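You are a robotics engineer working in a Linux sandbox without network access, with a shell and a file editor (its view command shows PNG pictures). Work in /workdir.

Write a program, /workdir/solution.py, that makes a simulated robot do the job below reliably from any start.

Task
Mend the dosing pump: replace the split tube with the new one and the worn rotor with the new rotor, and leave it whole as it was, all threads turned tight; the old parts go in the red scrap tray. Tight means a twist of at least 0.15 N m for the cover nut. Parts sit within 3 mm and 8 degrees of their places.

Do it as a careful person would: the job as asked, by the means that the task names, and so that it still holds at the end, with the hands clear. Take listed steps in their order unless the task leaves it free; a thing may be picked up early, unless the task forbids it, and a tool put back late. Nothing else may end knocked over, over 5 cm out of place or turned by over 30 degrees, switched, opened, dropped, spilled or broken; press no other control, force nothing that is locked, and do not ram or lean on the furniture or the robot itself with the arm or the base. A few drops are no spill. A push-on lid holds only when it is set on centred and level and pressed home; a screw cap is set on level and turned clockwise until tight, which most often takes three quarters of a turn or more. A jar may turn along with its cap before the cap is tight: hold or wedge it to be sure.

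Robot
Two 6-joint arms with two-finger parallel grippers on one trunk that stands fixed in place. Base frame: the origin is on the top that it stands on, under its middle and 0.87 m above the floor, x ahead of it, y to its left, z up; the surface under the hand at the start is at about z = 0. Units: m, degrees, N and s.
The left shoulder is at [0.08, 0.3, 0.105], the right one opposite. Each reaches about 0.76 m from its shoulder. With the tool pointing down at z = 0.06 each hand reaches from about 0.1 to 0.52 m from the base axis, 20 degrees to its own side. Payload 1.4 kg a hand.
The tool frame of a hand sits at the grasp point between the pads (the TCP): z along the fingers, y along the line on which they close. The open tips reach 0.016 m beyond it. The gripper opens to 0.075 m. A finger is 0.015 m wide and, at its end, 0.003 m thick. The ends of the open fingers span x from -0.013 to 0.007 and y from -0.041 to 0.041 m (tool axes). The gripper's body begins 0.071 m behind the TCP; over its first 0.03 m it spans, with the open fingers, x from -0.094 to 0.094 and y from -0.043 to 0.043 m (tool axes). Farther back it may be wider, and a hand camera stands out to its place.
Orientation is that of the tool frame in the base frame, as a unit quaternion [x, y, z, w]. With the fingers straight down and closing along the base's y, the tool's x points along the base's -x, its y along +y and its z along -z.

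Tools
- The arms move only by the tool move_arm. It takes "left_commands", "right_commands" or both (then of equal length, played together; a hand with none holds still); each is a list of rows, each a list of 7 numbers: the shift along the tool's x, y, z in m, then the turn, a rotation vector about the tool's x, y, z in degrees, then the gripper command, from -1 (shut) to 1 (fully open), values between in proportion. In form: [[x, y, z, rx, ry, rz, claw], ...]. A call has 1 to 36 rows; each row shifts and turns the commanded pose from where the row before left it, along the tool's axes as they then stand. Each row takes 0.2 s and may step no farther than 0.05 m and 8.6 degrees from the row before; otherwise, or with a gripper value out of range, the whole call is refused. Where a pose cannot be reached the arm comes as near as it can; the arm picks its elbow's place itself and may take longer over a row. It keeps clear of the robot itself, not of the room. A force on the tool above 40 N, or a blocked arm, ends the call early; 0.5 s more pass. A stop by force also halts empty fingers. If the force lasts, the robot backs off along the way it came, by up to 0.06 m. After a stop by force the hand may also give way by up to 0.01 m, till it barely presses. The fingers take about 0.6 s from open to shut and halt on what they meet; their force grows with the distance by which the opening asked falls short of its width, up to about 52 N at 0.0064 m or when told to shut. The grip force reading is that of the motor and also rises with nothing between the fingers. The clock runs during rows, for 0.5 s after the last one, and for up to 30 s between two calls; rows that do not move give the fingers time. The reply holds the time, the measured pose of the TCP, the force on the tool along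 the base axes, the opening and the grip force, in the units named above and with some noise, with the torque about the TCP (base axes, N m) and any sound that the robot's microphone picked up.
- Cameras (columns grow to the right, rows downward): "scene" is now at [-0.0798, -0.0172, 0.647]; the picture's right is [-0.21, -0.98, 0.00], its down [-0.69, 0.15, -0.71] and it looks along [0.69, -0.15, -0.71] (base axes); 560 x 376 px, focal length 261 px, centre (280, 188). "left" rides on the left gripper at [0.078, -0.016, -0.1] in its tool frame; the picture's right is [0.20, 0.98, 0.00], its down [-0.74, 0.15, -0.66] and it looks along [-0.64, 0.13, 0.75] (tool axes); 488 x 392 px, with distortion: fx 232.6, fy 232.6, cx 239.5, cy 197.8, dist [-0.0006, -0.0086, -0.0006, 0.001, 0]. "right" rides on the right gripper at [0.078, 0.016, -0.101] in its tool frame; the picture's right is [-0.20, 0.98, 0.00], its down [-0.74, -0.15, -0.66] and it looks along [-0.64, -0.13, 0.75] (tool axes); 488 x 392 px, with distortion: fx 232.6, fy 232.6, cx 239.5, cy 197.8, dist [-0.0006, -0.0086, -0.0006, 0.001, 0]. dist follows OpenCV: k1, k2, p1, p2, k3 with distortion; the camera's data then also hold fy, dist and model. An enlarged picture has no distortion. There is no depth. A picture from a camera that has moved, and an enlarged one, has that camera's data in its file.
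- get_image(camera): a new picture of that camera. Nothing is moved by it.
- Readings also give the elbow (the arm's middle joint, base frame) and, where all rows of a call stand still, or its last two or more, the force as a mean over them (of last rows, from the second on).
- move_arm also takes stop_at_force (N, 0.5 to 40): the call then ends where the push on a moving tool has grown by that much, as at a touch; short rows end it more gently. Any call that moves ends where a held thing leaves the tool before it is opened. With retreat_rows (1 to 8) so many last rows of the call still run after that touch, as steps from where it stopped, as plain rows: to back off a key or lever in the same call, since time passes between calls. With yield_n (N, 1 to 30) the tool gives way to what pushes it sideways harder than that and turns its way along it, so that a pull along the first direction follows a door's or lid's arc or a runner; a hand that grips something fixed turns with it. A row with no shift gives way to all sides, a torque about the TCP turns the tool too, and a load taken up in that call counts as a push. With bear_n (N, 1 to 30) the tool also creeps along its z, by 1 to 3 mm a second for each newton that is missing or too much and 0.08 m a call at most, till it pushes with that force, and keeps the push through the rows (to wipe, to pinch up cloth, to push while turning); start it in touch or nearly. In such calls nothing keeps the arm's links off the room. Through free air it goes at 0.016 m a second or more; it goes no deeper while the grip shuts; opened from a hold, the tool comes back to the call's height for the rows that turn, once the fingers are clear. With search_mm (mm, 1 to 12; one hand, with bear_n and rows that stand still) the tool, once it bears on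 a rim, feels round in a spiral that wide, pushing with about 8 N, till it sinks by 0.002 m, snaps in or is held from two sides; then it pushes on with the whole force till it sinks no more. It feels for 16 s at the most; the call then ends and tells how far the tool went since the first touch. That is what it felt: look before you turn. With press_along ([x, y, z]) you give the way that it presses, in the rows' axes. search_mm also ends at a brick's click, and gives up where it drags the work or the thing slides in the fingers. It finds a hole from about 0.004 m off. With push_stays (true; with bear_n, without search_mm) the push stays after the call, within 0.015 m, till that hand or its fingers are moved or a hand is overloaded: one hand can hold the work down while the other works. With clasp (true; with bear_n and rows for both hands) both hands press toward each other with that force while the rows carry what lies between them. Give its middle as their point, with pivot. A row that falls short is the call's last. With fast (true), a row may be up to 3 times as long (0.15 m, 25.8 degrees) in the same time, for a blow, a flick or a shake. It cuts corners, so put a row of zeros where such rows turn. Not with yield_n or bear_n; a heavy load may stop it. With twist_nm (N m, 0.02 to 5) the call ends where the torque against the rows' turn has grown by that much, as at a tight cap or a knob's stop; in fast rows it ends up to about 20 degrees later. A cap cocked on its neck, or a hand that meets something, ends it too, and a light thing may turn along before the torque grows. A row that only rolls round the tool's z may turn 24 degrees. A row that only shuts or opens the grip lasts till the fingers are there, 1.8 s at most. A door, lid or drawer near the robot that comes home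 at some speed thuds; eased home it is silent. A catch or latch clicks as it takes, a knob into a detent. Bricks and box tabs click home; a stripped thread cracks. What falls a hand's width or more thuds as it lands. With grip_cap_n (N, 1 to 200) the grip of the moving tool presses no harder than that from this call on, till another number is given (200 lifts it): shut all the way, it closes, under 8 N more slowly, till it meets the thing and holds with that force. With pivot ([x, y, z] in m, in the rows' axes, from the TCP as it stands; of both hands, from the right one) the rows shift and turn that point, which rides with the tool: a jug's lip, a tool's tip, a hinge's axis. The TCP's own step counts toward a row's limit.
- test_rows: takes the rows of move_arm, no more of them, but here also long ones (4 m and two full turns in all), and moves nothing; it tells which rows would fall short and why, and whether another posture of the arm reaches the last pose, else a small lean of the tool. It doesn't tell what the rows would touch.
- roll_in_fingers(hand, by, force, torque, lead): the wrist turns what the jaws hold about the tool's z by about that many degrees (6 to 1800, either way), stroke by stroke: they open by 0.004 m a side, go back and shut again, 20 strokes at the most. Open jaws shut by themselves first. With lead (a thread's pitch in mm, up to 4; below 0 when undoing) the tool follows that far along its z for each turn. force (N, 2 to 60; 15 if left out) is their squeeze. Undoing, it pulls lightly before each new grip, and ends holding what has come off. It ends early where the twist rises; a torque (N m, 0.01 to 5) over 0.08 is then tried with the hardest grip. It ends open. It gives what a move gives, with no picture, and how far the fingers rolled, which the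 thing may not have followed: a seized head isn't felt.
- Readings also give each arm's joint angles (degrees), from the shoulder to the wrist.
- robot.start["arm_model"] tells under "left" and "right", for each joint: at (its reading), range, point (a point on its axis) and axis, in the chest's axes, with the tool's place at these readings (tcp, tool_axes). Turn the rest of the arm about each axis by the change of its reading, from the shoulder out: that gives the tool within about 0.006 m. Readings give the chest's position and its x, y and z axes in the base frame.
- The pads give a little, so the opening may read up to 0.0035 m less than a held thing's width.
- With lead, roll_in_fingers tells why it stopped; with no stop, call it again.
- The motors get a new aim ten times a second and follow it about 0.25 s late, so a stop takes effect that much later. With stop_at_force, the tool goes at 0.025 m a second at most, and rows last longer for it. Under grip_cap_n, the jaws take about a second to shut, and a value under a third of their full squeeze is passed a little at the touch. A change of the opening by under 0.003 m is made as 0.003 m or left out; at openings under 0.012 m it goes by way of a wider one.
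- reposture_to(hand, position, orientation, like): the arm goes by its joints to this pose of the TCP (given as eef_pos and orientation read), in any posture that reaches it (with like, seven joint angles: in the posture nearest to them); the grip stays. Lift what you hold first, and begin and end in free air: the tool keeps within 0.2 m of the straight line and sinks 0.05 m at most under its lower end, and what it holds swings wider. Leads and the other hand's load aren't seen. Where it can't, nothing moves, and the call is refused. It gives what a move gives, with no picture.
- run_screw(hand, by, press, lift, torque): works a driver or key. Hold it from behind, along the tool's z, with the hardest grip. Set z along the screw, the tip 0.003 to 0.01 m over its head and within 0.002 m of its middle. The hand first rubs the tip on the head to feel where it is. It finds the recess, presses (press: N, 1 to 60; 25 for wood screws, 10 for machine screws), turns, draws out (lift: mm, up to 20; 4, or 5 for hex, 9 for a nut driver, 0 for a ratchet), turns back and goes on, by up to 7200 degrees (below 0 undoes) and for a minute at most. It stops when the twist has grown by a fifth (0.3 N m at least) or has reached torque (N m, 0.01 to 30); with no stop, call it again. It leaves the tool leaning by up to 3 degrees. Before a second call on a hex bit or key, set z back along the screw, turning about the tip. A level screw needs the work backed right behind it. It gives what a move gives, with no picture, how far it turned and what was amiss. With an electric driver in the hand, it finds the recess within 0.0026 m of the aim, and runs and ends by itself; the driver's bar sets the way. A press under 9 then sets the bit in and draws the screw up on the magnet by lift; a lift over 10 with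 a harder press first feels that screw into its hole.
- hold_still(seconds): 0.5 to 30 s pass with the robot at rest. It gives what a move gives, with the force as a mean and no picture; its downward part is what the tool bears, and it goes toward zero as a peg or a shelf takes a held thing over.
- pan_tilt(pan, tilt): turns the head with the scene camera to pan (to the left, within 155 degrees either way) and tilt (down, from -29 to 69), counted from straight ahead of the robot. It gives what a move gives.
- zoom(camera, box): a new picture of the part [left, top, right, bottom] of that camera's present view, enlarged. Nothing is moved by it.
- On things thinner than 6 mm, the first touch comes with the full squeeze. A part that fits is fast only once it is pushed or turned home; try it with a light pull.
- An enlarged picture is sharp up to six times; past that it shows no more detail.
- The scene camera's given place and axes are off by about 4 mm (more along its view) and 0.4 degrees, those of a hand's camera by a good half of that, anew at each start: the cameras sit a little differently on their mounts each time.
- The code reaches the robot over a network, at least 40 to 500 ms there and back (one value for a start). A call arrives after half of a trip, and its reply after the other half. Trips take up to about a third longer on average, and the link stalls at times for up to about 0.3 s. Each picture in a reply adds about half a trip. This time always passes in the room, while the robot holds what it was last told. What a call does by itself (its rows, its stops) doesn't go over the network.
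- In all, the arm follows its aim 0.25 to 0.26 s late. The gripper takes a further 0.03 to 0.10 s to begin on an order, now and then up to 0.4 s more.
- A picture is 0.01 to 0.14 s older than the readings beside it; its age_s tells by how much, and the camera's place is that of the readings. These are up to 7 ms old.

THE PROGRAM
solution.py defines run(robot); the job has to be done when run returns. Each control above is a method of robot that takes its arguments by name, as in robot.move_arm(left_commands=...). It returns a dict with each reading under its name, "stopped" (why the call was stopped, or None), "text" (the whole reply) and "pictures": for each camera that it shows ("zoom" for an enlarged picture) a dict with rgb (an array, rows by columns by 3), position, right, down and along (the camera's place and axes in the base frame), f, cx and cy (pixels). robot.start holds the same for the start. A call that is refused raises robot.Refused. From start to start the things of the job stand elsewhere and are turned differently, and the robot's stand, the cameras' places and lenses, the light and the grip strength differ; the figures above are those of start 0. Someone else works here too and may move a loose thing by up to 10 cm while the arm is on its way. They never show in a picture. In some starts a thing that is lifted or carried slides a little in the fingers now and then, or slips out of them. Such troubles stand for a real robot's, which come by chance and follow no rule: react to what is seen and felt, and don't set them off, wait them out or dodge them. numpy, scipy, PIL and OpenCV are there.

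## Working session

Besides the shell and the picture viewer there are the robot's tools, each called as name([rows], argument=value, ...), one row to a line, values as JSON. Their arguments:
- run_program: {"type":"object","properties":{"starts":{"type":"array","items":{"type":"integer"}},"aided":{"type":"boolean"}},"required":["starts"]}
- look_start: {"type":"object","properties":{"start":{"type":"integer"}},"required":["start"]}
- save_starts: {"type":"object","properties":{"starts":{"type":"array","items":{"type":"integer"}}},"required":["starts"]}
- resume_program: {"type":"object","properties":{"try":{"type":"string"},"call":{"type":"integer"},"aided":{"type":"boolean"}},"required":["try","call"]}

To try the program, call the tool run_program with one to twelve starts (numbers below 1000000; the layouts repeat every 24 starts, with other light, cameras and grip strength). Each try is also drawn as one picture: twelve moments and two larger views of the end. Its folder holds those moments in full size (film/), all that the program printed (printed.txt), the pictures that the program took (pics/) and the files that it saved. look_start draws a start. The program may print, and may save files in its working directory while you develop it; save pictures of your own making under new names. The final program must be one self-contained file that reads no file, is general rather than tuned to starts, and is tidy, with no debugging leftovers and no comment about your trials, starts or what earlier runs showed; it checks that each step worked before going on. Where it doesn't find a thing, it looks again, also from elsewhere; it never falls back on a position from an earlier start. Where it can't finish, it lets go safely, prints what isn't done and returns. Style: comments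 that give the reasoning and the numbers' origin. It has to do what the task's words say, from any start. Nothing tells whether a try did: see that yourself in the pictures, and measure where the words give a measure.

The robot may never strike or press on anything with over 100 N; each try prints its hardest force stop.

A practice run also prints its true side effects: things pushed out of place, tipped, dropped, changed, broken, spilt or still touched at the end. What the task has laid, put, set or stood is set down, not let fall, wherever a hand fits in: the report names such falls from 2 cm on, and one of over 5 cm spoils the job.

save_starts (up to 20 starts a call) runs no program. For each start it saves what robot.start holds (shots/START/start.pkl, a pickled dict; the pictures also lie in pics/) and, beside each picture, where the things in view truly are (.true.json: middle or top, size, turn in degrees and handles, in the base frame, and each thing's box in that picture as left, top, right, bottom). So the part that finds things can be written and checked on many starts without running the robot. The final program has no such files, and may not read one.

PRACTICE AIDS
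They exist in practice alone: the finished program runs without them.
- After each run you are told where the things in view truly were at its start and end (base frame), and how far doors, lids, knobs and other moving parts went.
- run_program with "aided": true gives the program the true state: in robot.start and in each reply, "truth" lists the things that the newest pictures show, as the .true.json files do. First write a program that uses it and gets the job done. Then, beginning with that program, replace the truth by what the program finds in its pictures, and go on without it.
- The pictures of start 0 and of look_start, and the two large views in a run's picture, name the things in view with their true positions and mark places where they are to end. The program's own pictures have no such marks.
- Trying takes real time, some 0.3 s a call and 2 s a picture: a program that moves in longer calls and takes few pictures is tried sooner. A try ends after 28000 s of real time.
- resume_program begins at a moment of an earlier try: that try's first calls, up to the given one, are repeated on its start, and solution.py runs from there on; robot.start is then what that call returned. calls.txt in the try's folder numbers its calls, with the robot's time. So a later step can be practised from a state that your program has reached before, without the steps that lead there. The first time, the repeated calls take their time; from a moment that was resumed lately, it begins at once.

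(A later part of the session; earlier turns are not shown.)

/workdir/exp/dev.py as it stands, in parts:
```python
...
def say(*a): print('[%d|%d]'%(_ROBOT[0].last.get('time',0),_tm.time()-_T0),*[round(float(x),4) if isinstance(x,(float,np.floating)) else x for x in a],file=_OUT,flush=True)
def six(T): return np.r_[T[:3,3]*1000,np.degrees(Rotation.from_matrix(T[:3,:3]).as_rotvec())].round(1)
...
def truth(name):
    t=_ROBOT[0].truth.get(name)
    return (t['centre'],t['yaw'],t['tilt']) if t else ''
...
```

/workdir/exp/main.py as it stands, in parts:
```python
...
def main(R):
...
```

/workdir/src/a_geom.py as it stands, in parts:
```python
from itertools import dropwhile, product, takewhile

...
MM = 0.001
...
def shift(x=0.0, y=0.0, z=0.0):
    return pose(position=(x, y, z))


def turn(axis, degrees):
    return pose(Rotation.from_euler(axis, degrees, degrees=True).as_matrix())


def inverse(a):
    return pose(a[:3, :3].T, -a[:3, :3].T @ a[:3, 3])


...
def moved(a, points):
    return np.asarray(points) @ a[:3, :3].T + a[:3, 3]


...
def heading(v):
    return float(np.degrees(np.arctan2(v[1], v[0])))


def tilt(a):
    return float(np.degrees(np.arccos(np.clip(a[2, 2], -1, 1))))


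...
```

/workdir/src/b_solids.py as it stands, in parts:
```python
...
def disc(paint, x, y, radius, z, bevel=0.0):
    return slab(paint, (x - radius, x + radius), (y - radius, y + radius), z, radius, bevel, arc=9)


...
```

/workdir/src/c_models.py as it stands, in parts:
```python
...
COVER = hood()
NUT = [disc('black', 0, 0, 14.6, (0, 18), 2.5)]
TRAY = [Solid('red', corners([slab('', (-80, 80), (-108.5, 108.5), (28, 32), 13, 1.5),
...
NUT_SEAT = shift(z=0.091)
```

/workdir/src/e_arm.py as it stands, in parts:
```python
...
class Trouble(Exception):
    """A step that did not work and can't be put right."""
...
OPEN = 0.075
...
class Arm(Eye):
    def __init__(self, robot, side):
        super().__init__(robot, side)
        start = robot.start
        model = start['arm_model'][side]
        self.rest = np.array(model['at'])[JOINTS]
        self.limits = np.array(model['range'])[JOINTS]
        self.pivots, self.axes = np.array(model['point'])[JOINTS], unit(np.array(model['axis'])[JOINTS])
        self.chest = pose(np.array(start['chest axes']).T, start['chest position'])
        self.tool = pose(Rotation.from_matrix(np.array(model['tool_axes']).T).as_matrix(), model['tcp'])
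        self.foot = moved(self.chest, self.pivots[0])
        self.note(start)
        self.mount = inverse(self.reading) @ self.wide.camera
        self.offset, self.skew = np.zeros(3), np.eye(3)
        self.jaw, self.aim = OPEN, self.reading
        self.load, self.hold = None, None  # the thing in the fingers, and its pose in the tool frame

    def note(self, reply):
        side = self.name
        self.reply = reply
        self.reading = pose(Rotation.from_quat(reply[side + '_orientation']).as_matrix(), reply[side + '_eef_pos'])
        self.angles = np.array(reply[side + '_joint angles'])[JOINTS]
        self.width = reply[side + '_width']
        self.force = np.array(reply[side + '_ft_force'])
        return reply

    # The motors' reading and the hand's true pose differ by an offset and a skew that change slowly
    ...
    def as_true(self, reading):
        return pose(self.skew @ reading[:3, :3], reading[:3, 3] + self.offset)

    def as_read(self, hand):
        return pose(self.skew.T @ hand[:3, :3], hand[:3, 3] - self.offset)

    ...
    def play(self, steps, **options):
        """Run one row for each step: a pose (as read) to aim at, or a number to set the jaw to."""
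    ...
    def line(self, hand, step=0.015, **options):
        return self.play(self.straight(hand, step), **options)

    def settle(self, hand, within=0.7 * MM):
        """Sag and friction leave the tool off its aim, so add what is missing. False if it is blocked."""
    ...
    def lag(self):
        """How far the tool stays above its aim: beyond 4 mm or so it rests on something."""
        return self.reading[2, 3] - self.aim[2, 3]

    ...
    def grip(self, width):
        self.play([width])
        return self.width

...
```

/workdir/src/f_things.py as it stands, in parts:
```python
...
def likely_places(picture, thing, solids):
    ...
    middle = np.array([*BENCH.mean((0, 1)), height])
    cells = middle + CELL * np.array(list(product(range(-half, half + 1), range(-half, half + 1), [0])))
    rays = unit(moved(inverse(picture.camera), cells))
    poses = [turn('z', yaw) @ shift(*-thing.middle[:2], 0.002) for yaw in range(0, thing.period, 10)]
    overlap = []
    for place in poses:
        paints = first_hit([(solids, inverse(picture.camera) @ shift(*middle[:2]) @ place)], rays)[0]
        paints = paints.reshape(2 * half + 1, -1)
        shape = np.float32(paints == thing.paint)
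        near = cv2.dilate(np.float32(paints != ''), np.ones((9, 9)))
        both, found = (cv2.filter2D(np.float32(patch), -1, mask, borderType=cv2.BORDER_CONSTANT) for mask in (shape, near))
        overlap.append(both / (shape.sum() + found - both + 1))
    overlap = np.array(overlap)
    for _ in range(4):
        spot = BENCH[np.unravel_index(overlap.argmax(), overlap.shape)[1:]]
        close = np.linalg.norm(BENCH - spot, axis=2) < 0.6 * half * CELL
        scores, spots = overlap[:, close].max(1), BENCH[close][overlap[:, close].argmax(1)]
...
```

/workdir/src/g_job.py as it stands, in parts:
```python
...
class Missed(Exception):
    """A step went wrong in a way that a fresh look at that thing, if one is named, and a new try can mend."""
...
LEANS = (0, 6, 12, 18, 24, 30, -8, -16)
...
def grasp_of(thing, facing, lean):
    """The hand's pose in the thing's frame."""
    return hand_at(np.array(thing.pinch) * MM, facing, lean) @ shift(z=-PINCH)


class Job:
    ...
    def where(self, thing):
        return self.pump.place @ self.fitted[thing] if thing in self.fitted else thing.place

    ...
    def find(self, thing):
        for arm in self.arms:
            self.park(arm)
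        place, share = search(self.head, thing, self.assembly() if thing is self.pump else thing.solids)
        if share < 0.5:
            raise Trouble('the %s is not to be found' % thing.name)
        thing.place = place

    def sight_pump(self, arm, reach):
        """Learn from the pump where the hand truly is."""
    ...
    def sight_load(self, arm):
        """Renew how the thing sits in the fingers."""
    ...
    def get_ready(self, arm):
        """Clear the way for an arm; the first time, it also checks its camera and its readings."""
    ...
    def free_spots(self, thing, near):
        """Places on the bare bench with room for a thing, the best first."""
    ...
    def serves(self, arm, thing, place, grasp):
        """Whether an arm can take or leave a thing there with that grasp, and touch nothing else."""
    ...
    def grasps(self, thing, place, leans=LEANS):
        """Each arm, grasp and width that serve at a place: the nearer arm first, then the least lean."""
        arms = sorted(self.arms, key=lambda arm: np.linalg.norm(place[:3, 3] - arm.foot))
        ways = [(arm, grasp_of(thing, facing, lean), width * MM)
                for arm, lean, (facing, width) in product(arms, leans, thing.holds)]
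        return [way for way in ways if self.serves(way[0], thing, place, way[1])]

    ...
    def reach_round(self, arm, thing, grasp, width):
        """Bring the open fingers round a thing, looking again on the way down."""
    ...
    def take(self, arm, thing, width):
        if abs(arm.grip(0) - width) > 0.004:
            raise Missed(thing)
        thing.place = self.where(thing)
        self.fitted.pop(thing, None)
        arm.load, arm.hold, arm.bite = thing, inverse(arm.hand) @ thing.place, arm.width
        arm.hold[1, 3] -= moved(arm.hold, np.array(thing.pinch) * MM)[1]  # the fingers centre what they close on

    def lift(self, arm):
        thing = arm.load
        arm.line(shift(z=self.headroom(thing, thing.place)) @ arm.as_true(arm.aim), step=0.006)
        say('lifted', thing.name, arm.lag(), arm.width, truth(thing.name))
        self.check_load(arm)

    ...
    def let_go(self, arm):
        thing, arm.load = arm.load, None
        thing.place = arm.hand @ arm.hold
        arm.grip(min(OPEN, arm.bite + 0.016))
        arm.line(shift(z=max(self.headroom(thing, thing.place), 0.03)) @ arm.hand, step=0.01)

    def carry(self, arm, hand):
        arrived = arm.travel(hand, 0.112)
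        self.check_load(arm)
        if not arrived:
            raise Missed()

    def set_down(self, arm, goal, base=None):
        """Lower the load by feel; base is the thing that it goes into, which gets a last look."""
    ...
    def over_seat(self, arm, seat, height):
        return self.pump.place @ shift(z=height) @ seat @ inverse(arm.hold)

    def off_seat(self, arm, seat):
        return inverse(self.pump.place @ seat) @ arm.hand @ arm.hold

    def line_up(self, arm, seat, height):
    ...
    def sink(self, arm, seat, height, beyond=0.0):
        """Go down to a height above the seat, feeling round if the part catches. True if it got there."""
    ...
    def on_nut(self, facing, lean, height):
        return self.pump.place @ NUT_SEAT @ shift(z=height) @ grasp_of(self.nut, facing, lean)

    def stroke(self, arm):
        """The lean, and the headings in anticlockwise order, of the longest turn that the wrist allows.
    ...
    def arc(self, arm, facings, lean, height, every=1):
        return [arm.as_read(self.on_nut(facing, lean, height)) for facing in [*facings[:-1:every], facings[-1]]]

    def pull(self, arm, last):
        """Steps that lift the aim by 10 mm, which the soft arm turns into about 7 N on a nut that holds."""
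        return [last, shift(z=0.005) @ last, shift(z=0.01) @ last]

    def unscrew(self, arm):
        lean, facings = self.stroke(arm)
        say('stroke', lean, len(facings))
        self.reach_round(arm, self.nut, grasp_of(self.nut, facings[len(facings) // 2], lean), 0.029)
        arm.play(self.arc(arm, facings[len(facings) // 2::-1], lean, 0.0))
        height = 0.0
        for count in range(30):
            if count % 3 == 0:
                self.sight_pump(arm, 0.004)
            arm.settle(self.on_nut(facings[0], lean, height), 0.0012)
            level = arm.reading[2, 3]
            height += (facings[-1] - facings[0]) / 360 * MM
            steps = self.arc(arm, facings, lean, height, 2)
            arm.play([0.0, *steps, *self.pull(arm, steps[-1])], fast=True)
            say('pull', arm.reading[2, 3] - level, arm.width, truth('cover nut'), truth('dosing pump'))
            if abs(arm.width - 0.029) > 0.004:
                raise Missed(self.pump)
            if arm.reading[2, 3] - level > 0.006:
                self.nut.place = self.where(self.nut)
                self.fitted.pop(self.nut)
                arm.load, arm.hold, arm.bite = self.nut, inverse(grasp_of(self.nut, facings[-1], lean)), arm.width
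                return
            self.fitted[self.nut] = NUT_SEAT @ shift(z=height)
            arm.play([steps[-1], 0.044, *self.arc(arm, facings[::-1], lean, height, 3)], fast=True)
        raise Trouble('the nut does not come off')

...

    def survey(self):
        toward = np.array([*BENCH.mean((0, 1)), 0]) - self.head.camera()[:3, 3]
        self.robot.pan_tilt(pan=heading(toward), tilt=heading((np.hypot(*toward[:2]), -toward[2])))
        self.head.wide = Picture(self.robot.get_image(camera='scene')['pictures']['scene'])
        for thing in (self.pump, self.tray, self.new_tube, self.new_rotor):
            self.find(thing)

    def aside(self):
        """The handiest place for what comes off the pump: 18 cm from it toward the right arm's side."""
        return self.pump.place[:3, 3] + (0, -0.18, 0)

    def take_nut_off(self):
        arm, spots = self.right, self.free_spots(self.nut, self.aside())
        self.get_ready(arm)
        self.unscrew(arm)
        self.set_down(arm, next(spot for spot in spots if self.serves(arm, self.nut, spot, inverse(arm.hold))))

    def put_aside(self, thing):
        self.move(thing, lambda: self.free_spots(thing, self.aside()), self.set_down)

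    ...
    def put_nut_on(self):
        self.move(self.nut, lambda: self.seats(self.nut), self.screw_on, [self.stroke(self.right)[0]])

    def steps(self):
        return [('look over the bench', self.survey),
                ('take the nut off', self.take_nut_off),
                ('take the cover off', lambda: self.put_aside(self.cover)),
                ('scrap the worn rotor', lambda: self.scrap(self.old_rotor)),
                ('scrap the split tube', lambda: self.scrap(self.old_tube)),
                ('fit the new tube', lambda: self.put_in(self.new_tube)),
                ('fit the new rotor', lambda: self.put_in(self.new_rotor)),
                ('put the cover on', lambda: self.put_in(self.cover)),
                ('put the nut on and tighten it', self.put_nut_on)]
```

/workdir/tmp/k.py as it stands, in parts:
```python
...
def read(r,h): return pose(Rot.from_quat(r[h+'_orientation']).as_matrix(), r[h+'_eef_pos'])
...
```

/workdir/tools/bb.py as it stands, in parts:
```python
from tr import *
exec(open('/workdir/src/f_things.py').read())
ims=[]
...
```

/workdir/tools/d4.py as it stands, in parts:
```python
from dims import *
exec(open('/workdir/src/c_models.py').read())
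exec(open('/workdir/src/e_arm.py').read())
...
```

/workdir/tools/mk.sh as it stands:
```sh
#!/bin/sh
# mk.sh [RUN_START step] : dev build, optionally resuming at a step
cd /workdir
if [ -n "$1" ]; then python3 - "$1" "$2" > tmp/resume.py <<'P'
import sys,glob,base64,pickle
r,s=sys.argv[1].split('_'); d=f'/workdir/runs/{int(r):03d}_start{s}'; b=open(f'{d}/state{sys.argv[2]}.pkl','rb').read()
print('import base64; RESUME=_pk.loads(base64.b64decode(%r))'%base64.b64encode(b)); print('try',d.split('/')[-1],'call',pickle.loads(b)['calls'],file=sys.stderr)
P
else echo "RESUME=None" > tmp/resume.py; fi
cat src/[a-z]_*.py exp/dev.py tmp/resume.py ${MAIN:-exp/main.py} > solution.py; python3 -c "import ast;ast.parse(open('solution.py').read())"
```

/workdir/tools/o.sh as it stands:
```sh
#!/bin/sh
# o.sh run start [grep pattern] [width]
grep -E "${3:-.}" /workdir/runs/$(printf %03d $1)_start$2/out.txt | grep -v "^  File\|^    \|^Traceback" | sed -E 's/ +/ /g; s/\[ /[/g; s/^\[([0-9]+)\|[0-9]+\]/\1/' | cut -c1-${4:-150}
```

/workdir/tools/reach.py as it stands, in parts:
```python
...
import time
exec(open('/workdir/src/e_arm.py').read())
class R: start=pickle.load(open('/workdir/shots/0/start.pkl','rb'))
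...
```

View /workdir/tmp/m.png

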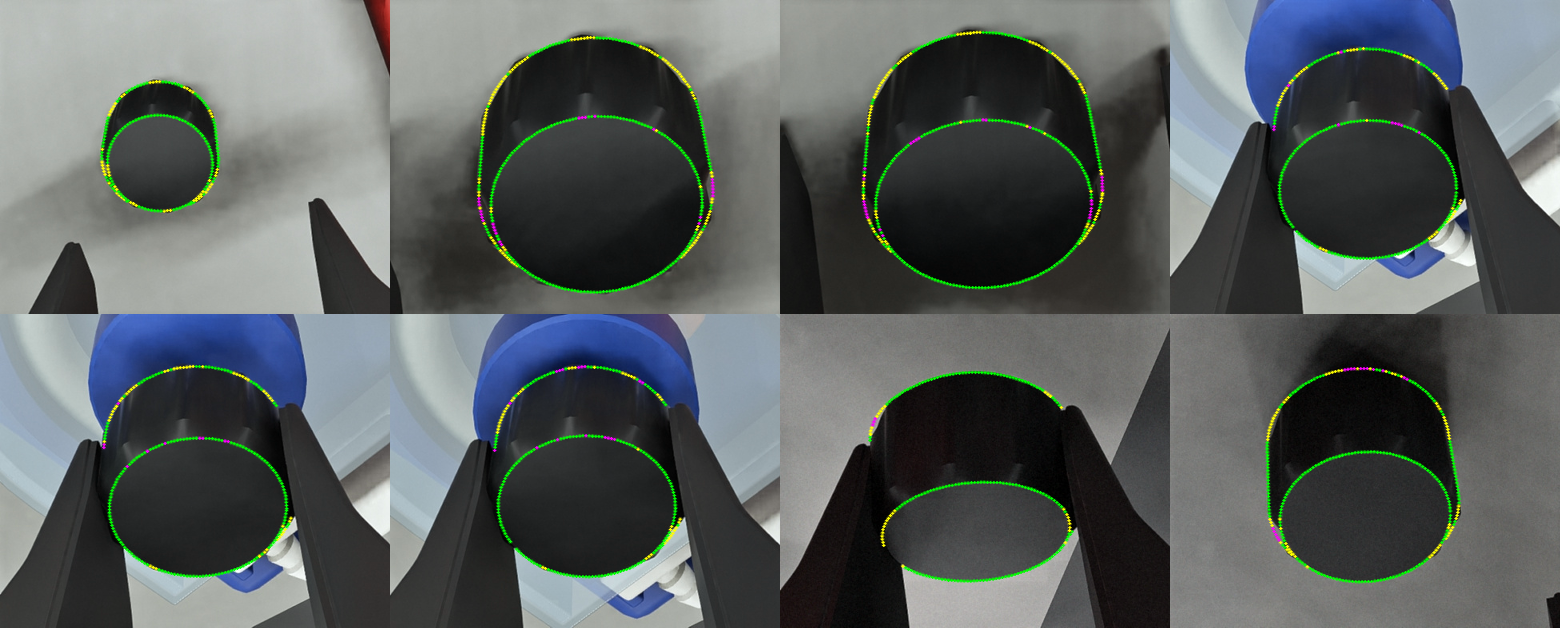

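```bash
cd /workdir && python3 - <<'P'
def sub(f,a,b,n=1):
    s=open(f).read(); assert s.count(a)>=1,(f,a); open(f,'w').write(s.replace(a,b) if n==0 else s.replace(a,b,n))
sub('src/c_models.py',"NUT = [disc('black', 0, 0, 14.6, (0, 18), 2.5)]","NUT = [disc('black', 0, 0, 14.6, (0, 17.95), 2), disc('black top', 0, 0, 13, (17.9, 18))]")
sub('src/d_fit.py',"'U8'","'U12'",0)
sub('src/f_things.py',"np.float32(paints == thing.paint)","np.float32(np.char.startswith(paints, thing.paint))")
sub('src/a_geom.py',"dropwhile, ","")
sub('src/e_arm.py',"        self.force = np.array(reply[side + '_ft_force'])\n","""        self.force = np.array(reply[side + '_ft_force'])
        self.twist = -np.array(reply[side + '_wrist_torque']) @ self.reading[:3, 2]  # clockwise, seen from behind
""")
sub('src/e_arm.py',"""        self.load, self.hold = None, None  # the thing in the fingers, and its pose in the tool frame
""","""        self.load = self.hold = self.bite = None  # the thing in the fingers, its pose in the tool frame, its width
""")
s=open('src/g_job.py').read()
a=s.index("    def unscrew(self, arm):"); b=s.index("    def survey(self):")
new='''    def reach_nut(self, arm):
        """Bring the open fingers round the nut on the pump; returns the stroke."""
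        self.get_ready(arm)
        lean, facings = self.stroke(arm)
        say('stroke', lean, len(facings))
        self.reach_round(arm, self.nut, grasp_of(self.nut, facings[len(facings) // 2], lean), 0.029)
        arm.play(self.arc(arm, facings[len(facings) // 2::-1], lean, self.nut_height()))
        return lean, facings

    def nut_height(self):
        return self.fitted[self.nut][2, 3] - NUT_SEAT[2, 3]

    def turned_nut(self, degrees):
        """Keep count of how high the nut stands: its thread rises 1 mm in a turn."""
        self.fitted[self.nut] = NUT_SEAT @ shift(z=np.clip(self.nut_height() + degrees / 360 * MM, 0, 0.007))

    def grip_nut(self, arm, facing, lean, look):
        if look:
            self.sight_pump(arm, 0.004)
        arm.settle(self.on_nut(facing, lean, self.nut_height()), 0.0012)
        if abs(arm.grip(0) - 0.029) > 0.004:
            raise Missed(self.pump)

    def unscrew(self, arm):
        lean, facings = self.reach_nut(arm)
        for count in range(30):
            self.grip_nut(arm, facings[0], lean, count % 3 == 0)
            level = arm.reading[2, 3]
            self.turned_nut(facings[-1] - facings[0])
            steps = self.arc(arm, facings, lean, self.nut_height(), 2)
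            arm.play([*steps, *self.pull(arm, steps[-1])], fast=True)
            say('pull', arm.reading[2, 3] - level, arm.width, truth('cover nut'), truth('dosing pump'))
            if abs(arm.width - 0.029) > 0.004:
                raise Missed(self.pump)
            if arm.reading[2, 3] - level > 0.006:
                self.nut.place = self.where(self.nut)
                self.fitted.pop(self.nut)
                arm.load, arm.hold, arm.bite = self.nut, inverse(grasp_of(self.nut, facings[-1], lean)), arm.width
                return
            arm.play([steps[-1], 0.044, *self.arc(arm, facings[::-1], lean, self.nut_height(), 3)], fast=True)
        raise Trouble('the nut does not come off')

    def start_thread(self, arm, goal):
        lean, facings = self.stroke(arm)
        seats = [NUT_SEAT @ turn('z', facing - heading(inverse(arm.hold)[:3, 1]) + 90) for facing in facings[::-1]]
        for _ in range(4):
            self.carry(arm, self.over_seat(arm, seats[0], 0.016))
            self.line_up(arm, seats[0], 0.015)
            self.sink(arm, seats[0], 0.006, 0.005)
            self.sight_pump(arm, 0.004)
            self.sight_load(arm)
            say('on stud', six(self.off_seat(arm, seats[0])), truth('cover nut'))
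            arm.play([arm.as_read(self.over_seat(arm, seat, 0.001)) for seat in seats], twist_nm=0.3)
            say('turned', six(self.off_seat(arm, seats[-1])), arm.twist, truth('cover nut'))
            level = arm.reading[2, 3]
            arm.play(self.pull(arm, shift(z=arm.lag()) @ arm.aim))
            say('pull', arm.reading[2, 3] - level, arm.width, truth('cover nut'), truth('dosing pump'))
            if arm.reading[2, 3] - level < 0.004:
                arm.line(shift(z=-0.01) @ arm.as_true(arm.aim))
                self.let_go(arm)
                self.fitted[self.nut] = NUT_SEAT @ shift(z=0.006)
                return
        raise Trouble('the nut does not catch its thread')

    def tighten(self):
        arm, snug = self.right, False
        lean, facings = self.reach_nut(arm)
        for count in range(30):
            arm.play([0.044, *self.arc(arm, facings, lean, self.nut_height(), 3)], fast=True)
            self.grip_nut(arm, facings[-1], lean, count % 3 == 0)
            if snug and self.cinch(arm, facings[-1], lean):
                arm.grip(0.044)
                arm.line(shift(z=0.025) @ arm.hand)
                return self.sight_pump(arm, 0.004)
            self.turned_nut(facings[0] - facings[-1])
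            snug = arm.play(self.arc(arm, facings[::-1], lean, self.nut_height() - 0.001), twist_nm=0.25)['stopped']
            say('tighten', count, arm.twist, arm.width, truth('cover nut'), truth('dosing pump'))
        raise Trouble('the nut does not get tight')

    def cinch(self, arm, facing, lean):
        """Turn on by small steps and read the twist at rest. True once the nut is tight."""
        for step in range(3, 61, 3):
            arm.play([arm.as_read(self.on_nut(facing - step, lean, self.nut_height()))])
            say('cinch', step, arm.twist, truth('cover nut'), truth('dosing pump'))
            if arm.twist > 0.45:
                return True
        arm.play(self.arc(arm, [facing - 60, facing - 40, facing - 20, facing], lean, self.nut_height()), fast=True)
        return False

    # The steps --------------------------------------------------------------------------------

    def move(self, thing, goals, finish, leans=LEANS):
        for _ in range(3):
            aims = goals()
            ways = [(arm, inverse(arm.hold), arm.bite) for arm in self.arms if arm.load is thing]
            ways = ways or self.grasps(thing, self.where(thing), leans)
            plan, leave = self.plan(thing, ways, aims), finish
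            if plan is None:
                # The wrist can't turn that far or the arm can't reach: set it down between and take it anew.
                onward = self.grasps(thing, aims[0], leans)
                stops = [stop for stop in self.free_spots(thing, moved(self.where(thing), thing.middle))
                         if self.plan(thing, onward, [stop])]
                plan, leave = self.plan(thing, ways, stops), self.set_down
            if plan is None:
                break
            arm, grasp, width, goal = plan
            say('plan', thing.name, arm.name, round(heading(grasp[:3, 1]) - 90), round(180 - tilt(grasp)), six(goal), leave is finish)
            if arm.load is None:
                self.get_ready(arm)
                self.reach_round(arm, thing, grasp, width)
                self.take(arm, thing, width)
                self.lift(arm)
            leave(arm, goal)
            if leave is finish:
                return
        raise Trouble('the %s is out of reach' % thing.name)

    def attempt(self, step):
        for _ in range(6):
            try:
                return step()
            except Missed as missed:
                say('MISSED', missed.thing and missed.thing.name, ' < '.join(f.name for f in __import__('traceback').extract_tb(sys.exc_info()[2])[:1:-1]), missed.thing and truth(missed.thing.name))
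                for arm in self.arms:
                    if arm.load is None and arm.jaw == 0:
                        arm.grip(min(OPEN, arm.width + 0.016))
                if missed.thing:
                    self.find(self.pump if missed.thing in self.fitted else missed.thing)
        raise Trouble('it went wrong again and again')

'''
s=s[:a]+new+s[b:]
s=s.replace('''        arm, spots = self.right, self.free_spots(self.nut, self.aside())
        self.get_ready(arm)
        self.unscrew(arm)
        self.set_down(arm, next(spot for spot in spots if self.serves(arm, self.nut, spot, inverse(arm.hold))))
''','''        if self.nut in self.fitted:
            self.unscrew(self.right)
        self.put_aside(self.nut)
''')
s=s.replace("self.screw_on, [self","self.start_thread, [self").replace("""('put the nut on and tighten it', self.put_nut_on)]""","""('put the nut on', self.put_nut_on),
                ('tighten the nut', self.tighten)]""")
open('src/g_job.py','w').write(s)
sub('exp/main.py',"        step()\n","        J.attempt(step)\n")
P
tools/mk.sh
```

```text
(no output)
```

run_program(starts=[24,25,26,27,28,29,30,31,32,33,34,35], aided=true)

```text
start 24: the program ran to its end; ended at 419 s after 310 calls; force stops 0; side effects: none; picture: runs/017_start24/film.png
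truly, at the start (base frame, m): dosing pump middle [0.334, -0.061, 0.051], turned -63.0 degrees; new tube middle [0.363, 0.189, 0.021], turned -17.0 degrees; new rotor middle [0.267, 0.274, 0.016], turned -123.0 degrees; pump cover middle [0.344, -0.056, 0.069], turned -63.0 degrees; cover nut middle [0.34, -0.058, 0.1], turned -63.0 degrees; split tube middle [0.325, -0.066, 0.063], turned -63.0 degrees; worn rotor middle [0.34, -0.058, 0.058], turned -63.0 degrees; red scrap tray top [0.435, -0.29, 0.004], turned -107.0 degrees; scrap tray middle [0.435, -0.29, 0.016], turned -107.0 degrees; spares tray middle [0.347, 0.194, 0.006], turned -91.0 degrees; pump leaflet middle [0.772, 0.038, 0.133], turned -103.0 degrees
truly, at the end (base frame, m): dosing pump middle [0.334, -0.061, 0.051], turned -63.0 degrees; new tube middle [0.324, -0.066, 0.063], turned -63.0 degrees; new rotor middle [0.267, 0.274, 0.016], turned -123.0 degrees; pump cover middle [0.517, -0.144, 0.023], turned -123.0 degrees; cover nut middle [0.277, -0.223, 0.009], turned 22.0 degrees; split tube middle [0.419, -0.285, 0.021], turned -17.0 degrees; worn rotor middle [0.493, -0.309, 0.016], turned 73.0 degrees; red scrap tray top [0.435, -0.29, 0.004], turned -107.0 degrees; scrap tray middle [0.435, -0.29, 0.016], turned -107.0 degrees; spares tray middle [0.347, 0.194, 0.006], turned -91.0 degrees

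start 25: the program ran to its end; ended at 293 s after 207 calls; force stops 0; side effects: none; picture: runs/017_start25/film.png
truly, at the start (base frame, m): dosing pump middle [0.364, -0.018, 0.051], turned -105.0 degrees; new tube middle [0.391, 0.214, 0.021], turned 144.0 degrees; new rotor middle [0.268, 0.255, 0.016], turned -53.0 degrees; pump cover middle [0.374, -0.02, 0.069], turned -105.0 degrees; cover nut middle [0.37, -0.019, 0.1], turned -105.0 degrees; split tube middle [0.354, -0.015, 0.063], turned -105.0 degrees; worn rotor middle [0.37, -0.019, 0.058], turned -105.0 degrees; red scrap tray top [0.399, -0.257, 0.004], turned -88.0 degrees; scrap tray middle [0.399, -0.257, 0.016], turned -88.0 degrees; spares tray middle [0.381, 0.252, 0.006], turned -97.0 degrees; pump leaflet middle [0.753, 0.066, 0.133], turned -108.0 degrees
truly, at the end (base frame, m): dosing pump middle [0.364, -0.018, 0.051], turned -105.0 degrees; new tube middle [0.391, 0.214, 0.021], turned 144.0 degrees; new rotor middle [0.268, 0.255, 0.016], turned -53.0 degrees; pump cover middle [0.532, -0.108, 0.023], turned -104.0 degrees; cover nut middle [0.295, -0.135, 0.009], turned 10.0 degrees; split tube middle [0.387, -0.261, 0.021], turned -178.0 degrees; worn rotor middle [0.457, -0.255, 0.016], turned 92.0 degrees; red scrap tray top [0.399, -0.257, 0.004], turned -88.0 degrees; spares tray middle [0.381, 0.252, 0.006], turned -97.0 degrees; scrap tray middle [0.399, -0.257, 0.016], turned -88.0 degrees

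start 26: the program ran to its end; ended at 670 s after 516 calls; force stops 0; side effects: pump knob is still touched; picture: runs/017_start26/film.png
truly, at the start (base frame, m): dosing pump middle [0.311, -0.075, 0.051], turned -60.0 degrees; new tube middle [0.297, 0.185, 0.021], turned 11.0 degrees; new rotor middle [0.393, 0.165, 0.016], turned 39.0 degrees; pump cover middle [0.32, -0.069, 0.069], turned -60.0 degrees; cover nut middle [0.316, -0.072, 0.1], turned -60.0 degrees; split tube middle [0.302, -0.08, 0.063], turned -60.0 degrees; worn rotor middle [0.316, -0.072, 0.058], turned -60.0 degrees; red scrap tray top [0.468, -0.304, 0.004], turned -83.0 degrees; scrap tray middle [0.468, -0.304, 0.016], turned -83.0 degrees; spares tray middle [0.334, 0.211, 0.006], turned -94.0 degrees; pump leaflet middle [0.782, -0.102, 0.133], turned -78.0 degrees
truly, at the end (base frame, m): dosing pump middle [0.311, -0.074, 0.051], turned -60.0 degrees; new tube middle [0.302, -0.08, 0.063], turned -60.0 degrees; new rotor middle [0.316, -0.072, 0.058], turned -60.0 degrees; pump cover middle [0.32, -0.07, 0.069], turned -60.0 degrees; cover nut middle [0.317, -0.071, 0.1], turned -22.0 degrees; split tube middle [0.501, -0.3, 0.021], turned -83.0 degrees; worn rotor middle [0.408, -0.314, 0.016], turned 97.0 degrees; red scrap tray top [0.468, -0.304, 0.004], turned -83.0 degrees; scrap tray middle [0.468, -0.304, 0.016], turned -83.0 degrees; spares tray middle [0.334, 0.211, 0.006], turned -94.0 degrees

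start 27: the program ran to its end; ended at 600 s after 481 calls; force stops 0; side effects: pump knob is still touched; picture: runs/017_start27/film.png
truly, at the start (base frame, m): dosing pump middle [0.364, -0.062, 0.051], turned -93.0 degrees; new tube middle [0.391, 0.171, 0.021], turned 32.0 degrees; new rotor middle [0.422, 0.291, 0.016], turned 155.0 degrees; pump cover middle [0.374, -0.063, 0.069], turned -93.0 degrees; cover nut middle [0.37, -0.063, 0.1], turned -93.0 degrees; split tube middle [0.353, -0.062, 0.063], turned -93.0 degrees; worn rotor middle [0.37, -0.063, 0.058], turned -93.0 degrees; red scrap tray top [0.436, -0.287, 0.004], turned -88.0 degrees; scrap tray middle [0.436, -0.287, 0.016], turned -88.0 degrees; spares tray middle [0.346, 0.201, 0.006], turned -98.0 degrees; pump leaflet middle [0.698, 0.022, 0.133], turned -95.0 degrees
truly, at the end (base frame, m): dosing pump middle [0.363, -0.062, 0.051], turned -93.0 degrees; new tube middle [0.353, -0.062, 0.063], turned -94.0 degrees; new rotor middle [0.369, -0.062, 0.058], turned 87.0 degrees; pump cover middle [0.374, -0.063, 0.069], turned -94.0 degrees; cover nut middle [0.369, -0.063, 0.111], turned -18.0 degrees; split tube middle [0.422, -0.293, 0.021], turned -179.0 degrees; worn rotor middle [0.498, -0.292, 0.016], turned 92.0 degrees; red scrap tray top [0.436, -0.287, 0.004], turned -88.0 degrees; scrap tray middle [0.436, -0.287, 0.016], turned -88.0 degrees; spares tray middle [0.346, 0.2, 0.006], turned -98.0 degrees; pump leaflet middle [0.698, 0.022, 0.133], turned -95.0 degrees

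start 28: the program ran to its end; ended at 655 s after 442 calls; force stops 0; side effects: none; picture: runs/017_start28/film.png
truly, at the start (base frame, m): dosing pump middle [0.275, -0.027, 0.051], turned -119.0 degrees; new tube middle [0.376, 0.24, 0.021], turned 33.0 degrees; new rotor middle [0.282, 0.341, 0.016], turned 8.0 degrees; pump cover middle [0.284, -0.033, 0.069], turned -119.0 degrees; cover nut middle [0.28, -0.03, 0.1], turned -119.0 degrees; split tube middle [0.266, -0.022, 0.063], turned -119.0 degrees; worn rotor middle [0.28, -0.03, 0.058], turned -119.0 degrees; red scrap tray top [0.389, -0.263, 0.004], turned -79.0 degrees; scrap tray middle [0.389, -0.263, 0.016], turned -79.0 degrees; spares tray middle [0.31, 0.241, 0.006], turned -81.0 degrees; pump leaflet middle [0.756, -0.059, 0.133], turned -72.0 degrees
truly, at the end (base frame, m): dosing pump middle [0.275, -0.027, 0.051], turned -119.0 degrees; new tube middle [0.267, -0.022, 0.063], turned -119.0 degrees; new rotor middle [0.281, -0.03, 0.058], turned 61.0 degrees; pump cover middle [0.285, -0.032, 0.069], turned -119.0 degrees; cover nut middle [0.281, -0.03, 0.1], turned 103.0 degrees; split tube middle [0.373, -0.269, 0.021], turned -169.0 degrees; worn rotor middle [0.446, -0.256, 0.016], turned 102.0 degrees; red scrap tray top [0.389, -0.263, 0.004], turned -79.0 degrees; spares tray middle [0.31, 0.241, 0.006], turned -81.0 degrees; scrap tray middle [0.389, -0.263, 0.016], turned -79.0 degrees

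start 29: the program ran to its end; ended at 807 s after 465 calls; force stops 0; side effects: pump knob is still touched; picture: runs/017_start29/film.png
truly, at the start (base frame, m): dosing pump middle [0.222, -0.012, 0.051], turned -112.0 degrees; new tube middle [0.429, 0.31, 0.021], turned -176.0 degrees; new rotor middle [0.27, 0.202, 0.016], turned -55.0 degrees; pump cover middle [0.232, -0.016, 0.069], turned -112.0 degrees; cover nut middle [0.228, -0.014, 0.1], turned -112.0 degrees; split tube middle [0.213, -0.008, 0.063], turned -112.0 degrees; worn rotor middle [0.228, -0.014, 0.058], turned -112.0 degrees; red scrap tray top [0.486, -0.152, 0.004], turned -67.0 degrees; spares tray middle [0.335, 0.248, 0.006], turned -90.0 degrees; scrap tray middle [0.486, -0.152, 0.016], turned -67.0 degrees; pump leaflet middle [0.748, 0.1, 0.133], turned -94.0 degrees
truly, at the end (base frame, m): dosing pump middle [0.223, -0.012, 0.051], turned -112.0 degrees; new tube middle [0.213, -0.007, 0.063], turned -112.0 degrees; new rotor middle [0.228, -0.014, 0.058], turned -112.0 degrees; pump cover middle [0.233, -0.016, 0.069], turned -111.0 degrees; cover nut middle [0.228, -0.014, 0.1], turned 152.0 degrees; split tube middle [0.515, -0.147, 0.021], turned -67.0 degrees; worn rotor middle [0.434, -0.179, 0.016], turned 113.0 degrees; red scrap tray top [0.486, -0.152, 0.004], turned -67.0 degrees; spares tray middle [0.335, 0.248, 0.006], turned -90.0 degrees; scrap tray middle [0.486, -0.152, 0.016], turned -67.0 degrees

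start 30: the program ran to its end; ended at 577 s after 391 calls; force stops 0; side effects: none; picture: runs/017_start30/film.png
truly, at the start (base frame, m): dosing pump middle [0.311, -0.062, 0.051], turned -87.0 degrees; new tube middle [0.331, 0.256, 0.021], turned -89.0 degrees; new rotor middle [0.331, 0.173, 0.016], turned -143.0 degrees; pump cover middle [0.322, -0.061, 0.069], turned -87.0 degrees; cover nut middle [0.317, -0.061, 0.1], turned -87.0 degrees; split tube middle [0.301, -0.062, 0.063], turned -87.0 degrees; worn rotor middle [0.317, -0.061, 0.058], turned -87.0 degrees; red scrap tray top [0.455, -0.285, 0.004], turned -102.0 degrees; scrap tray middle [0.455, -0.285, 0.016], turned -102.0 degrees; spares tray middle [0.298, 0.193, 0.006], turned -89.0 degrees; pump leaflet middle [0.723, 0.034, 0.133], turned -89.0 degrees
truly, at the end (base frame, m): dosing pump middle [0.311, -0.062, 0.051], turned -87.0 degrees; new tube middle [0.301, -0.063, 0.063], turned -87.0 degrees; new rotor middle [0.318, -0.061, 0.058], turned 93.0 degrees; pump cover middle [0.229, -0.285, 0.023], turned -86.0 degrees; cover nut middle [0.302, -0.24, 0.009], turned 84.0 degrees; split tube middle [0.438, -0.285, 0.021], turned 168.0 degrees; worn rotor middle [0.511, -0.3, 0.016], turned 78.0 degrees; red scrap tray top [0.455, -0.285, 0.004], turned -102.0 degrees; scrap tray middle [0.455, -0.285, 0.016], turned -102.0 degrees; spares tray middle [0.298, 0.193, 0.006], turned -89.0 degrees

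start 31: the program ran to its end; ended at 457 s after 313 calls; force stops 0; side effects: none; picture: runs/017_start31/film.png
truly, at the start (base frame, m): dosing pump middle [0.224, -0.065, 0.051], turned -55.0 degrees; new tube middle [0.399, 0.257, 0.021], turned 65.0 degrees; new rotor middle [0.286, 0.168, 0.016], turned -136.0 degrees; pump cover middle [0.233, -0.059, 0.069], turned -55.0 degrees; cover nut middle [0.229, -0.062, 0.1], turned -55.0 degrees; split tube middle [0.216, -0.071, 0.063], turned -55.0 degrees; worn rotor middle [0.229, -0.062, 0.058], turned -55.0 degrees; red scrap tray top [0.415, -0.283, 0.004], turned -94.0 degrees; scrap tray middle [0.415, -0.283, 0.016], turned -94.0 degrees; spares tray middle [0.368, 0.212, 0.006], turned -91.0 degrees; pump leaflet middle [0.669, -0.135, 0.133], turned -89.0 degrees
truly, at the end (base frame, m): dosing pump middle [0.218, -0.065, 0.051], turned -58.0 degrees; new tube middle [0.21, -0.07, 0.063], turned -59.0 degrees; new rotor middle [0.286, 0.168, 0.016], turned -136.0 degrees; pump cover middle [0.433, -0.11, 0.023], turned -59.0 degrees; cover nut middle [0.249, -0.244, 0.009], turned 129.0 degrees; split tube middle [0.399, -0.278, 0.021], turned -4.0 degrees; worn rotor middle [0.474, -0.285, 0.016], turned 86.0 degrees; red scrap tray top [0.415, -0.283, 0.004], turned -94.0 degrees; scrap tray middle [0.415, -0.283, 0.016], turned -94.0 degrees; spares tray middle [0.368, 0.212, 0.006], turned -91.0 degrees

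start 32: the program ran to its end; ended at 760 s after 495 calls; force stops 0; side effects: pump knob is still touched; picture: runs/017_start32/film.png
truly, at the start (base frame, m): dosing pump middle [0.279, -0.047, 0.051], turned -79.0 degrees; new tube middle [0.417, 0.203, 0.021], turned -135.0 degrees; new rotor middle [0.291, 0.249, 0.016], turned -109.0 degrees; pump cover middle [0.289, -0.045, 0.069], turned -79.0 degrees; cover nut middle [0.285, -0.046, 0.1], turned -79.0 degrees; split tube middle [0.269, -0.049, 0.063], turned -79.0 degrees; worn rotor middle [0.285, -0.046, 0.058], turned -79.0 degrees; red scrap tray top [0.432, -0.296, 0.004], turned -91.0 degrees; scrap tray middle [0.432, -0.296, 0.016], turned -91.0 degrees; spares tray middle [0.358, 0.22, 0.006], turned -91.0 degrees; pump leaflet middle [0.7, 0.027, 0.133], turned -96.0 degrees
truly, at the end (base frame, m): dosing pump middle [0.278, -0.047, 0.051], turned -78.0 degrees; new tube middle [0.268, -0.049, 0.063], turned -79.0 degrees; new rotor middle [0.284, -0.046, 0.058], turned 102.0 degrees; pump cover middle [0.288, -0.046, 0.069], turned -79.0 degrees; cover nut middle [0.285, -0.045, 0.115], turned -1.0 degrees; split tube middle [0.417, -0.296, 0.021], turned 179.0 degrees; red scrap tray top [0.432, -0.296, 0.004], turned -91.0 degrees; spares tray middle [0.358, 0.22, 0.006], turned -91.0 degrees; scrap tray middle [0.432, -0.296, 0.016], turned -91.0 degrees; pump leaflet middle [0.7, 0.027, 0.133], turned -96.0 degrees

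start 33: the program ran to its end; ended at 841 s after 494 calls; force stops 0; side effects: pump knob is still touched; picture: runs/017_start33/film.png
truly, at the start (base frame, m): dosing pump middle [0.224, 0.004, 0.051], turned -106.0 degrees; new tube middle [0.359, 0.225, 0.021], turned -13.0 degrees; new rotor middle [0.252, 0.258, 0.016], turned 68.0 degrees; pump cover middle [0.234, 0.001, 0.069], turned -106.0 degrees; cover nut middle [0.229, 0.002, 0.1], turned -106.0 degrees; split tube middle [0.214, 0.007, 0.063], turned -106.0 degrees; worn rotor middle [0.229, 0.002, 0.058], turned -106.0 degrees; red scrap tray top [0.355, -0.255, 0.004], turned -96.0 degrees; spares tray middle [0.369, 0.257, 0.006], turned -93.0 degrees; scrap tray middle [0.355, -0.255, 0.016], turned -96.0 degrees; pump leaflet middle [0.749, 0.041, 0.133], turned -69.0 degrees
truly, at the end (base frame, m): dosing pump middle [0.224, 0.004, 0.051], turned -106.0 degrees; new tube middle [0.213, 0.006, 0.063], turned -106.0 degrees; new rotor middle [0.229, 0.003, 0.058], turned -107.0 degrees; pump cover middle [0.234, 0.001, 0.069], turned -106.0 degrees; cover nut middle [0.23, 0.003, 0.1], turned -60.0 degrees; split tube middle [0.338, -0.253, 0.021], turned 173.0 degrees; worn rotor middle [0.412, -0.259, 0.016], turned 83.0 degrees; red scrap tray top [0.355, -0.255, 0.004], turned -96.0 degrees; spares tray middle [0.369, 0.257, 0.006], turned -93.0 degrees; scrap tray middle [0.355, -0.255, 0.016], turned -96.0 degrees

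start 34: the program ran to its end; ended at 883 s after 654 calls; force stops 0; side effects: pump knob is still touched; picture: runs/017_start34/film.png
truly, at the start (base frame, m): dosing pump middle [0.391, -0.026, 0.051], turned -70.0 degrees; new tube middle [0.349, 0.217, 0.021], turned 57.0 degrees; new rotor middle [0.477, 0.201, 0.016], turned 110.0 degrees; pump cover middle [0.401, -0.022, 0.069], turned -70.0 degrees; cover nut middle [0.396, -0.023, 0.1], turned -70.0 degrees; split tube middle [0.381, -0.029, 0.063], turned -70.0 degrees; worn rotor middle [0.396, -0.023, 0.058], turned -70.0 degrees; red scrap tray top [0.345, -0.255, 0.004], turned -79.0 degrees; spares tray middle [0.378, 0.231, 0.006], turned -84.0 degrees; scrap tray middle [0.345, -0.255, 0.016], turned -79.0 degrees; pump leaflet middle [0.717, 0.068, 0.133], turned -101.0 degrees
truly, at the end (base frame, m): dosing pump middle [0.391, -0.025, 0.051], turned -70.0 degrees; new tube middle [0.381, -0.03, 0.063], turned -70.0 degrees; new rotor middle [0.396, -0.024, 0.058], turned 111.0 degrees; pump cover middle [0.4, -0.022, 0.069], turned -70.0 degrees; cover nut middle [0.397, -0.023, 0.1], turned 149.0 degrees; split tube middle [0.33, -0.258, 0.021], turned -169.0 degrees; worn rotor middle [0.406, -0.242, 0.016], turned 101.0 degrees; red scrap tray top [0.345, -0.255, 0.004], turned -79.0 degrees; scrap tray middle [0.345, -0.255, 0.016], turned -79.0 degrees; spares tray middle [0.378, 0.231, 0.006], turned -84.0 degrees; pump leaflet middle [0.717, 0.068, 0.133], turned -101.0 degrees

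start 35: the program ran to its end; ended at 686 s after 488 calls; force stops 0; side effects: pump knob is still touched; picture: runs/017_start35/film.png
truly, at the start (base frame, m): dosing pump middle [0.278, -0.076, 0.051], turned -86.0 degrees; new tube middle [0.469, 0.175, 0.021], turned -163.0 degrees; new rotor middle [0.385, 0.299, 0.016], turned -13.0 degrees; pump cover middle [0.288, -0.075, 0.069], turned -86.0 degrees; cover nut middle [0.284, -0.075, 0.1], turned -86.0 degrees; split tube middle [0.267, -0.077, 0.063], turned -86.0 degrees; worn rotor middle [0.284, -0.075, 0.058], turned -86.0 degrees; red scrap tray top [0.353, -0.316, 0.004], turned -96.0 degrees; scrap tray middle [0.353, -0.316, 0.016], turned -96.0 degrees; spares tray middle [0.376, 0.196, 0.006], turned -89.0 degrees; pump leaflet middle [0.714, 0.038, 0.133], turned -102.0 degrees
truly, at the end (base frame, m): dosing pump middle [0.278, -0.075, 0.051], turned -86.0 degrees; new tube middle [0.267, -0.076, 0.063], turned -87.0 degrees; new rotor middle [0.283, -0.075, 0.058], turned -86.0 degrees; pump cover middle [0.288, -0.074, 0.069], turned -87.0 degrees; cover nut middle [0.283, -0.075, 0.1], turned -14.0 degrees; split tube middle [0.343, -0.319, 0.021], turned 174.0 degrees; worn rotor middle [0.415, -0.327, 0.016], turned 84.0 degrees; red scrap tray top [0.353, -0.316, 0.004], turned -96.0 degrees; scrap tray middle [0.353, -0.316, 0.016], turned -96.0 degrees; spares tray middle [0.376, 0.196, 0.006], turned -89.0 degrees; pump leaflet middle [0.714, 0.038, 0.133], turned -102.0 degrees
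```

```bash
cd /workdir; for s in 24 25 26 27 28 29 30 31 32 33 34 35; do echo "--- $s"; tools/o.sh 17 $s "MISSED|CRASH|LOST|END|real|cinch" 170 | awk '/cinch/{c++; last=$0; next} {print} END{if(c)print c" cinches; "last}' | cut -c1-170; done
```

```text
--- 24
364 MISSED new rotor sight < reach_round < move < put_in ([0.267, 0.274, 0.016], -123.0, 0)
372 MISSED new rotor sight < reach_round < move < put_in ([0.267, 0.274, 0.016], -123.0, 0)
382 MISSED new rotor sight < reach_round < move < put_in ([0.267, 0.274, 0.016], -123.0, 0)
392 MISSED new rotor sight < reach_round < move < put_in ([0.267, 0.274, 0.016], -123.0, 0)
403 MISSED new rotor sight < reach_round < move < put_in ([0.267, 0.274, 0.016], -123.0, 0)
414 MISSED new rotor sight < reach_round < move < put_in ([0.267, 0.274, 0.016], -123.0, 0)
418 CRASH attempt:1210 < main:1317 < run:1289 Trouble('it went wrong again and again')
418 real 608 cpu 34
--- 25
292 CRASH move:1197 < put_in:1238 < <lambda>:1249 < attempt:1202 < main:1317 < run:1289 Trouble('the new tube is out of reach')
292 real 472 cpu 27
--- 26
669 CRASH _answer:53 < call:67 < g:1281 < play:544 < tighten:1150 < attempt:1202 < main:1317 < run:1289 Refused('row 2 steps farther than a row can; nothing moved')
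669 real 962 cpu 58
--- 27
599 CRASH start_thread:1144 < move:1194 < put_nut_on:1241 < attempt:1202 < main:1317 < run:1289 Trouble('the nut does not catch its thread')
599 real 918 cpu 57
--- 28
655 END ('dosing pump', ([0.275, -0.027, 0.051], -119.0, 0)) ('new tube', ([0.267, -0.022, 0.063], -119.0, 0)) ('new rotor', ([0.281, -0.03, 0.058], 61.0, 0)) ('pump cove
655 real 940 cpu 49
8 cinches; 646 cinch 24 0.4899 ([0.281, -0.03, 0.1], 103.0, 0) ([0.275, -0.027, 0.051], -119.0, 0)
--- 29
805 CRASH _answer:53 < call:67 < g:1281 < play:544 < tighten:1150 < attempt:1202 < main:1317 < run:1289 Refused('row 2 steps farther than a row can; nothing moved')
805 real 1085 cpu 54
--- 30
492 MISSED pump cover reach_round < move < put_in ([0.229, -0.285, 0.023], -86.0, 0)
509 MISSED pump cover reach_round < move < put_in ([0.229, -0.285, 0.023], -86.0, 0)
525 MISSED pump cover reach_round < move < put_in ([0.229, -0.285, 0.023], -86.0, 0)
540 MISSED pump cover reach_round < move < put_in ([0.229, -0.285, 0.023], -86.0, 0)
556 MISSED pump cover reach_round < move < put_in ([0.229, -0.285, 0.023], -86.0, 0)
572 MISSED pump cover reach_round < move < put_in ([0.229, -0.285, 0.023], -86.0, 0)
575 CRASH attempt:1210 < main:1317 < run:1289 Trouble('it went wrong again and again')
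575 real 805 cpu 68
--- 31
310 MISSED new tube sight < reach_round < move < put_in ([0.333, 0.266, 0.021], 65.0, 0)
394 MISSED new rotor sight < reach_round < move < put_in ([0.286, 0.168, 0.016], -136.0, 0)
405 MISSED new rotor sight < reach_round < move < put_in ([0.286, 0.168, 0.016], -136.0, 0)
418 MISSED new rotor sight < reach_round < move < put_in ([0.286, 0.168, 0.016], -136.0, 0)
429 MISSED new rotor sight < reach_round < move < put_in ([0.286, 0.168, 0.016], -136.0, 0)
440 MISSED new rotor sight < reach_round < move < put_in ([0.286, 0.168, 0.016], -136.0, 0)
451 MISSED new rotor sight < reach_round < move < put_in ([0.286, 0.168, 0.016], -136.0, 0)
456 CRASH attempt:1210 < main:1317 < run:1289 Trouble('it went wrong again and again')
456 real 667 cpu 38
--- 32
760 CRASH start_thread:1144 < move:1194 < put_nut_on:1241 < attempt:1202 < main:1317 < run:1289 Trouble('the nut does not catch its thread')
760 real 1004 cpu 65
--- 33
840 CRASH _answer:53 < call:67 < g:1281 < play:544 < tighten:1150 < attempt:1202 < main:1317 < run:1289 Refused('row 2 steps farther than a row can; nothing moved')
840 real 1088 cpu 56
--- 34
450 MISSED pump cover reach_round < move < put_in ([0.553, -0.203, 0.023], -68.0, 0)
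619 MISSED cover nut sight < reach_round < move ([0.541, -0.159, 0.009], 53.0, 0)
883 CRASH _answer:53 < call:67 < g:1281 < play:544 < tighten:1150 < attempt:1202 < main:1317 < run:1289 Refused('row 2 steps farther than a row can; nothing moved')
883 real 1211 cpu 78
--- 35
686 CRASH _answer:53 < call:67 < g:1281 < play:544 < tighten:1150 < attempt:1202 < main:1317 < run:1289 Refused('row 2 steps farther than a row can; nothing moved')
686 real 1002 cpu 56
```

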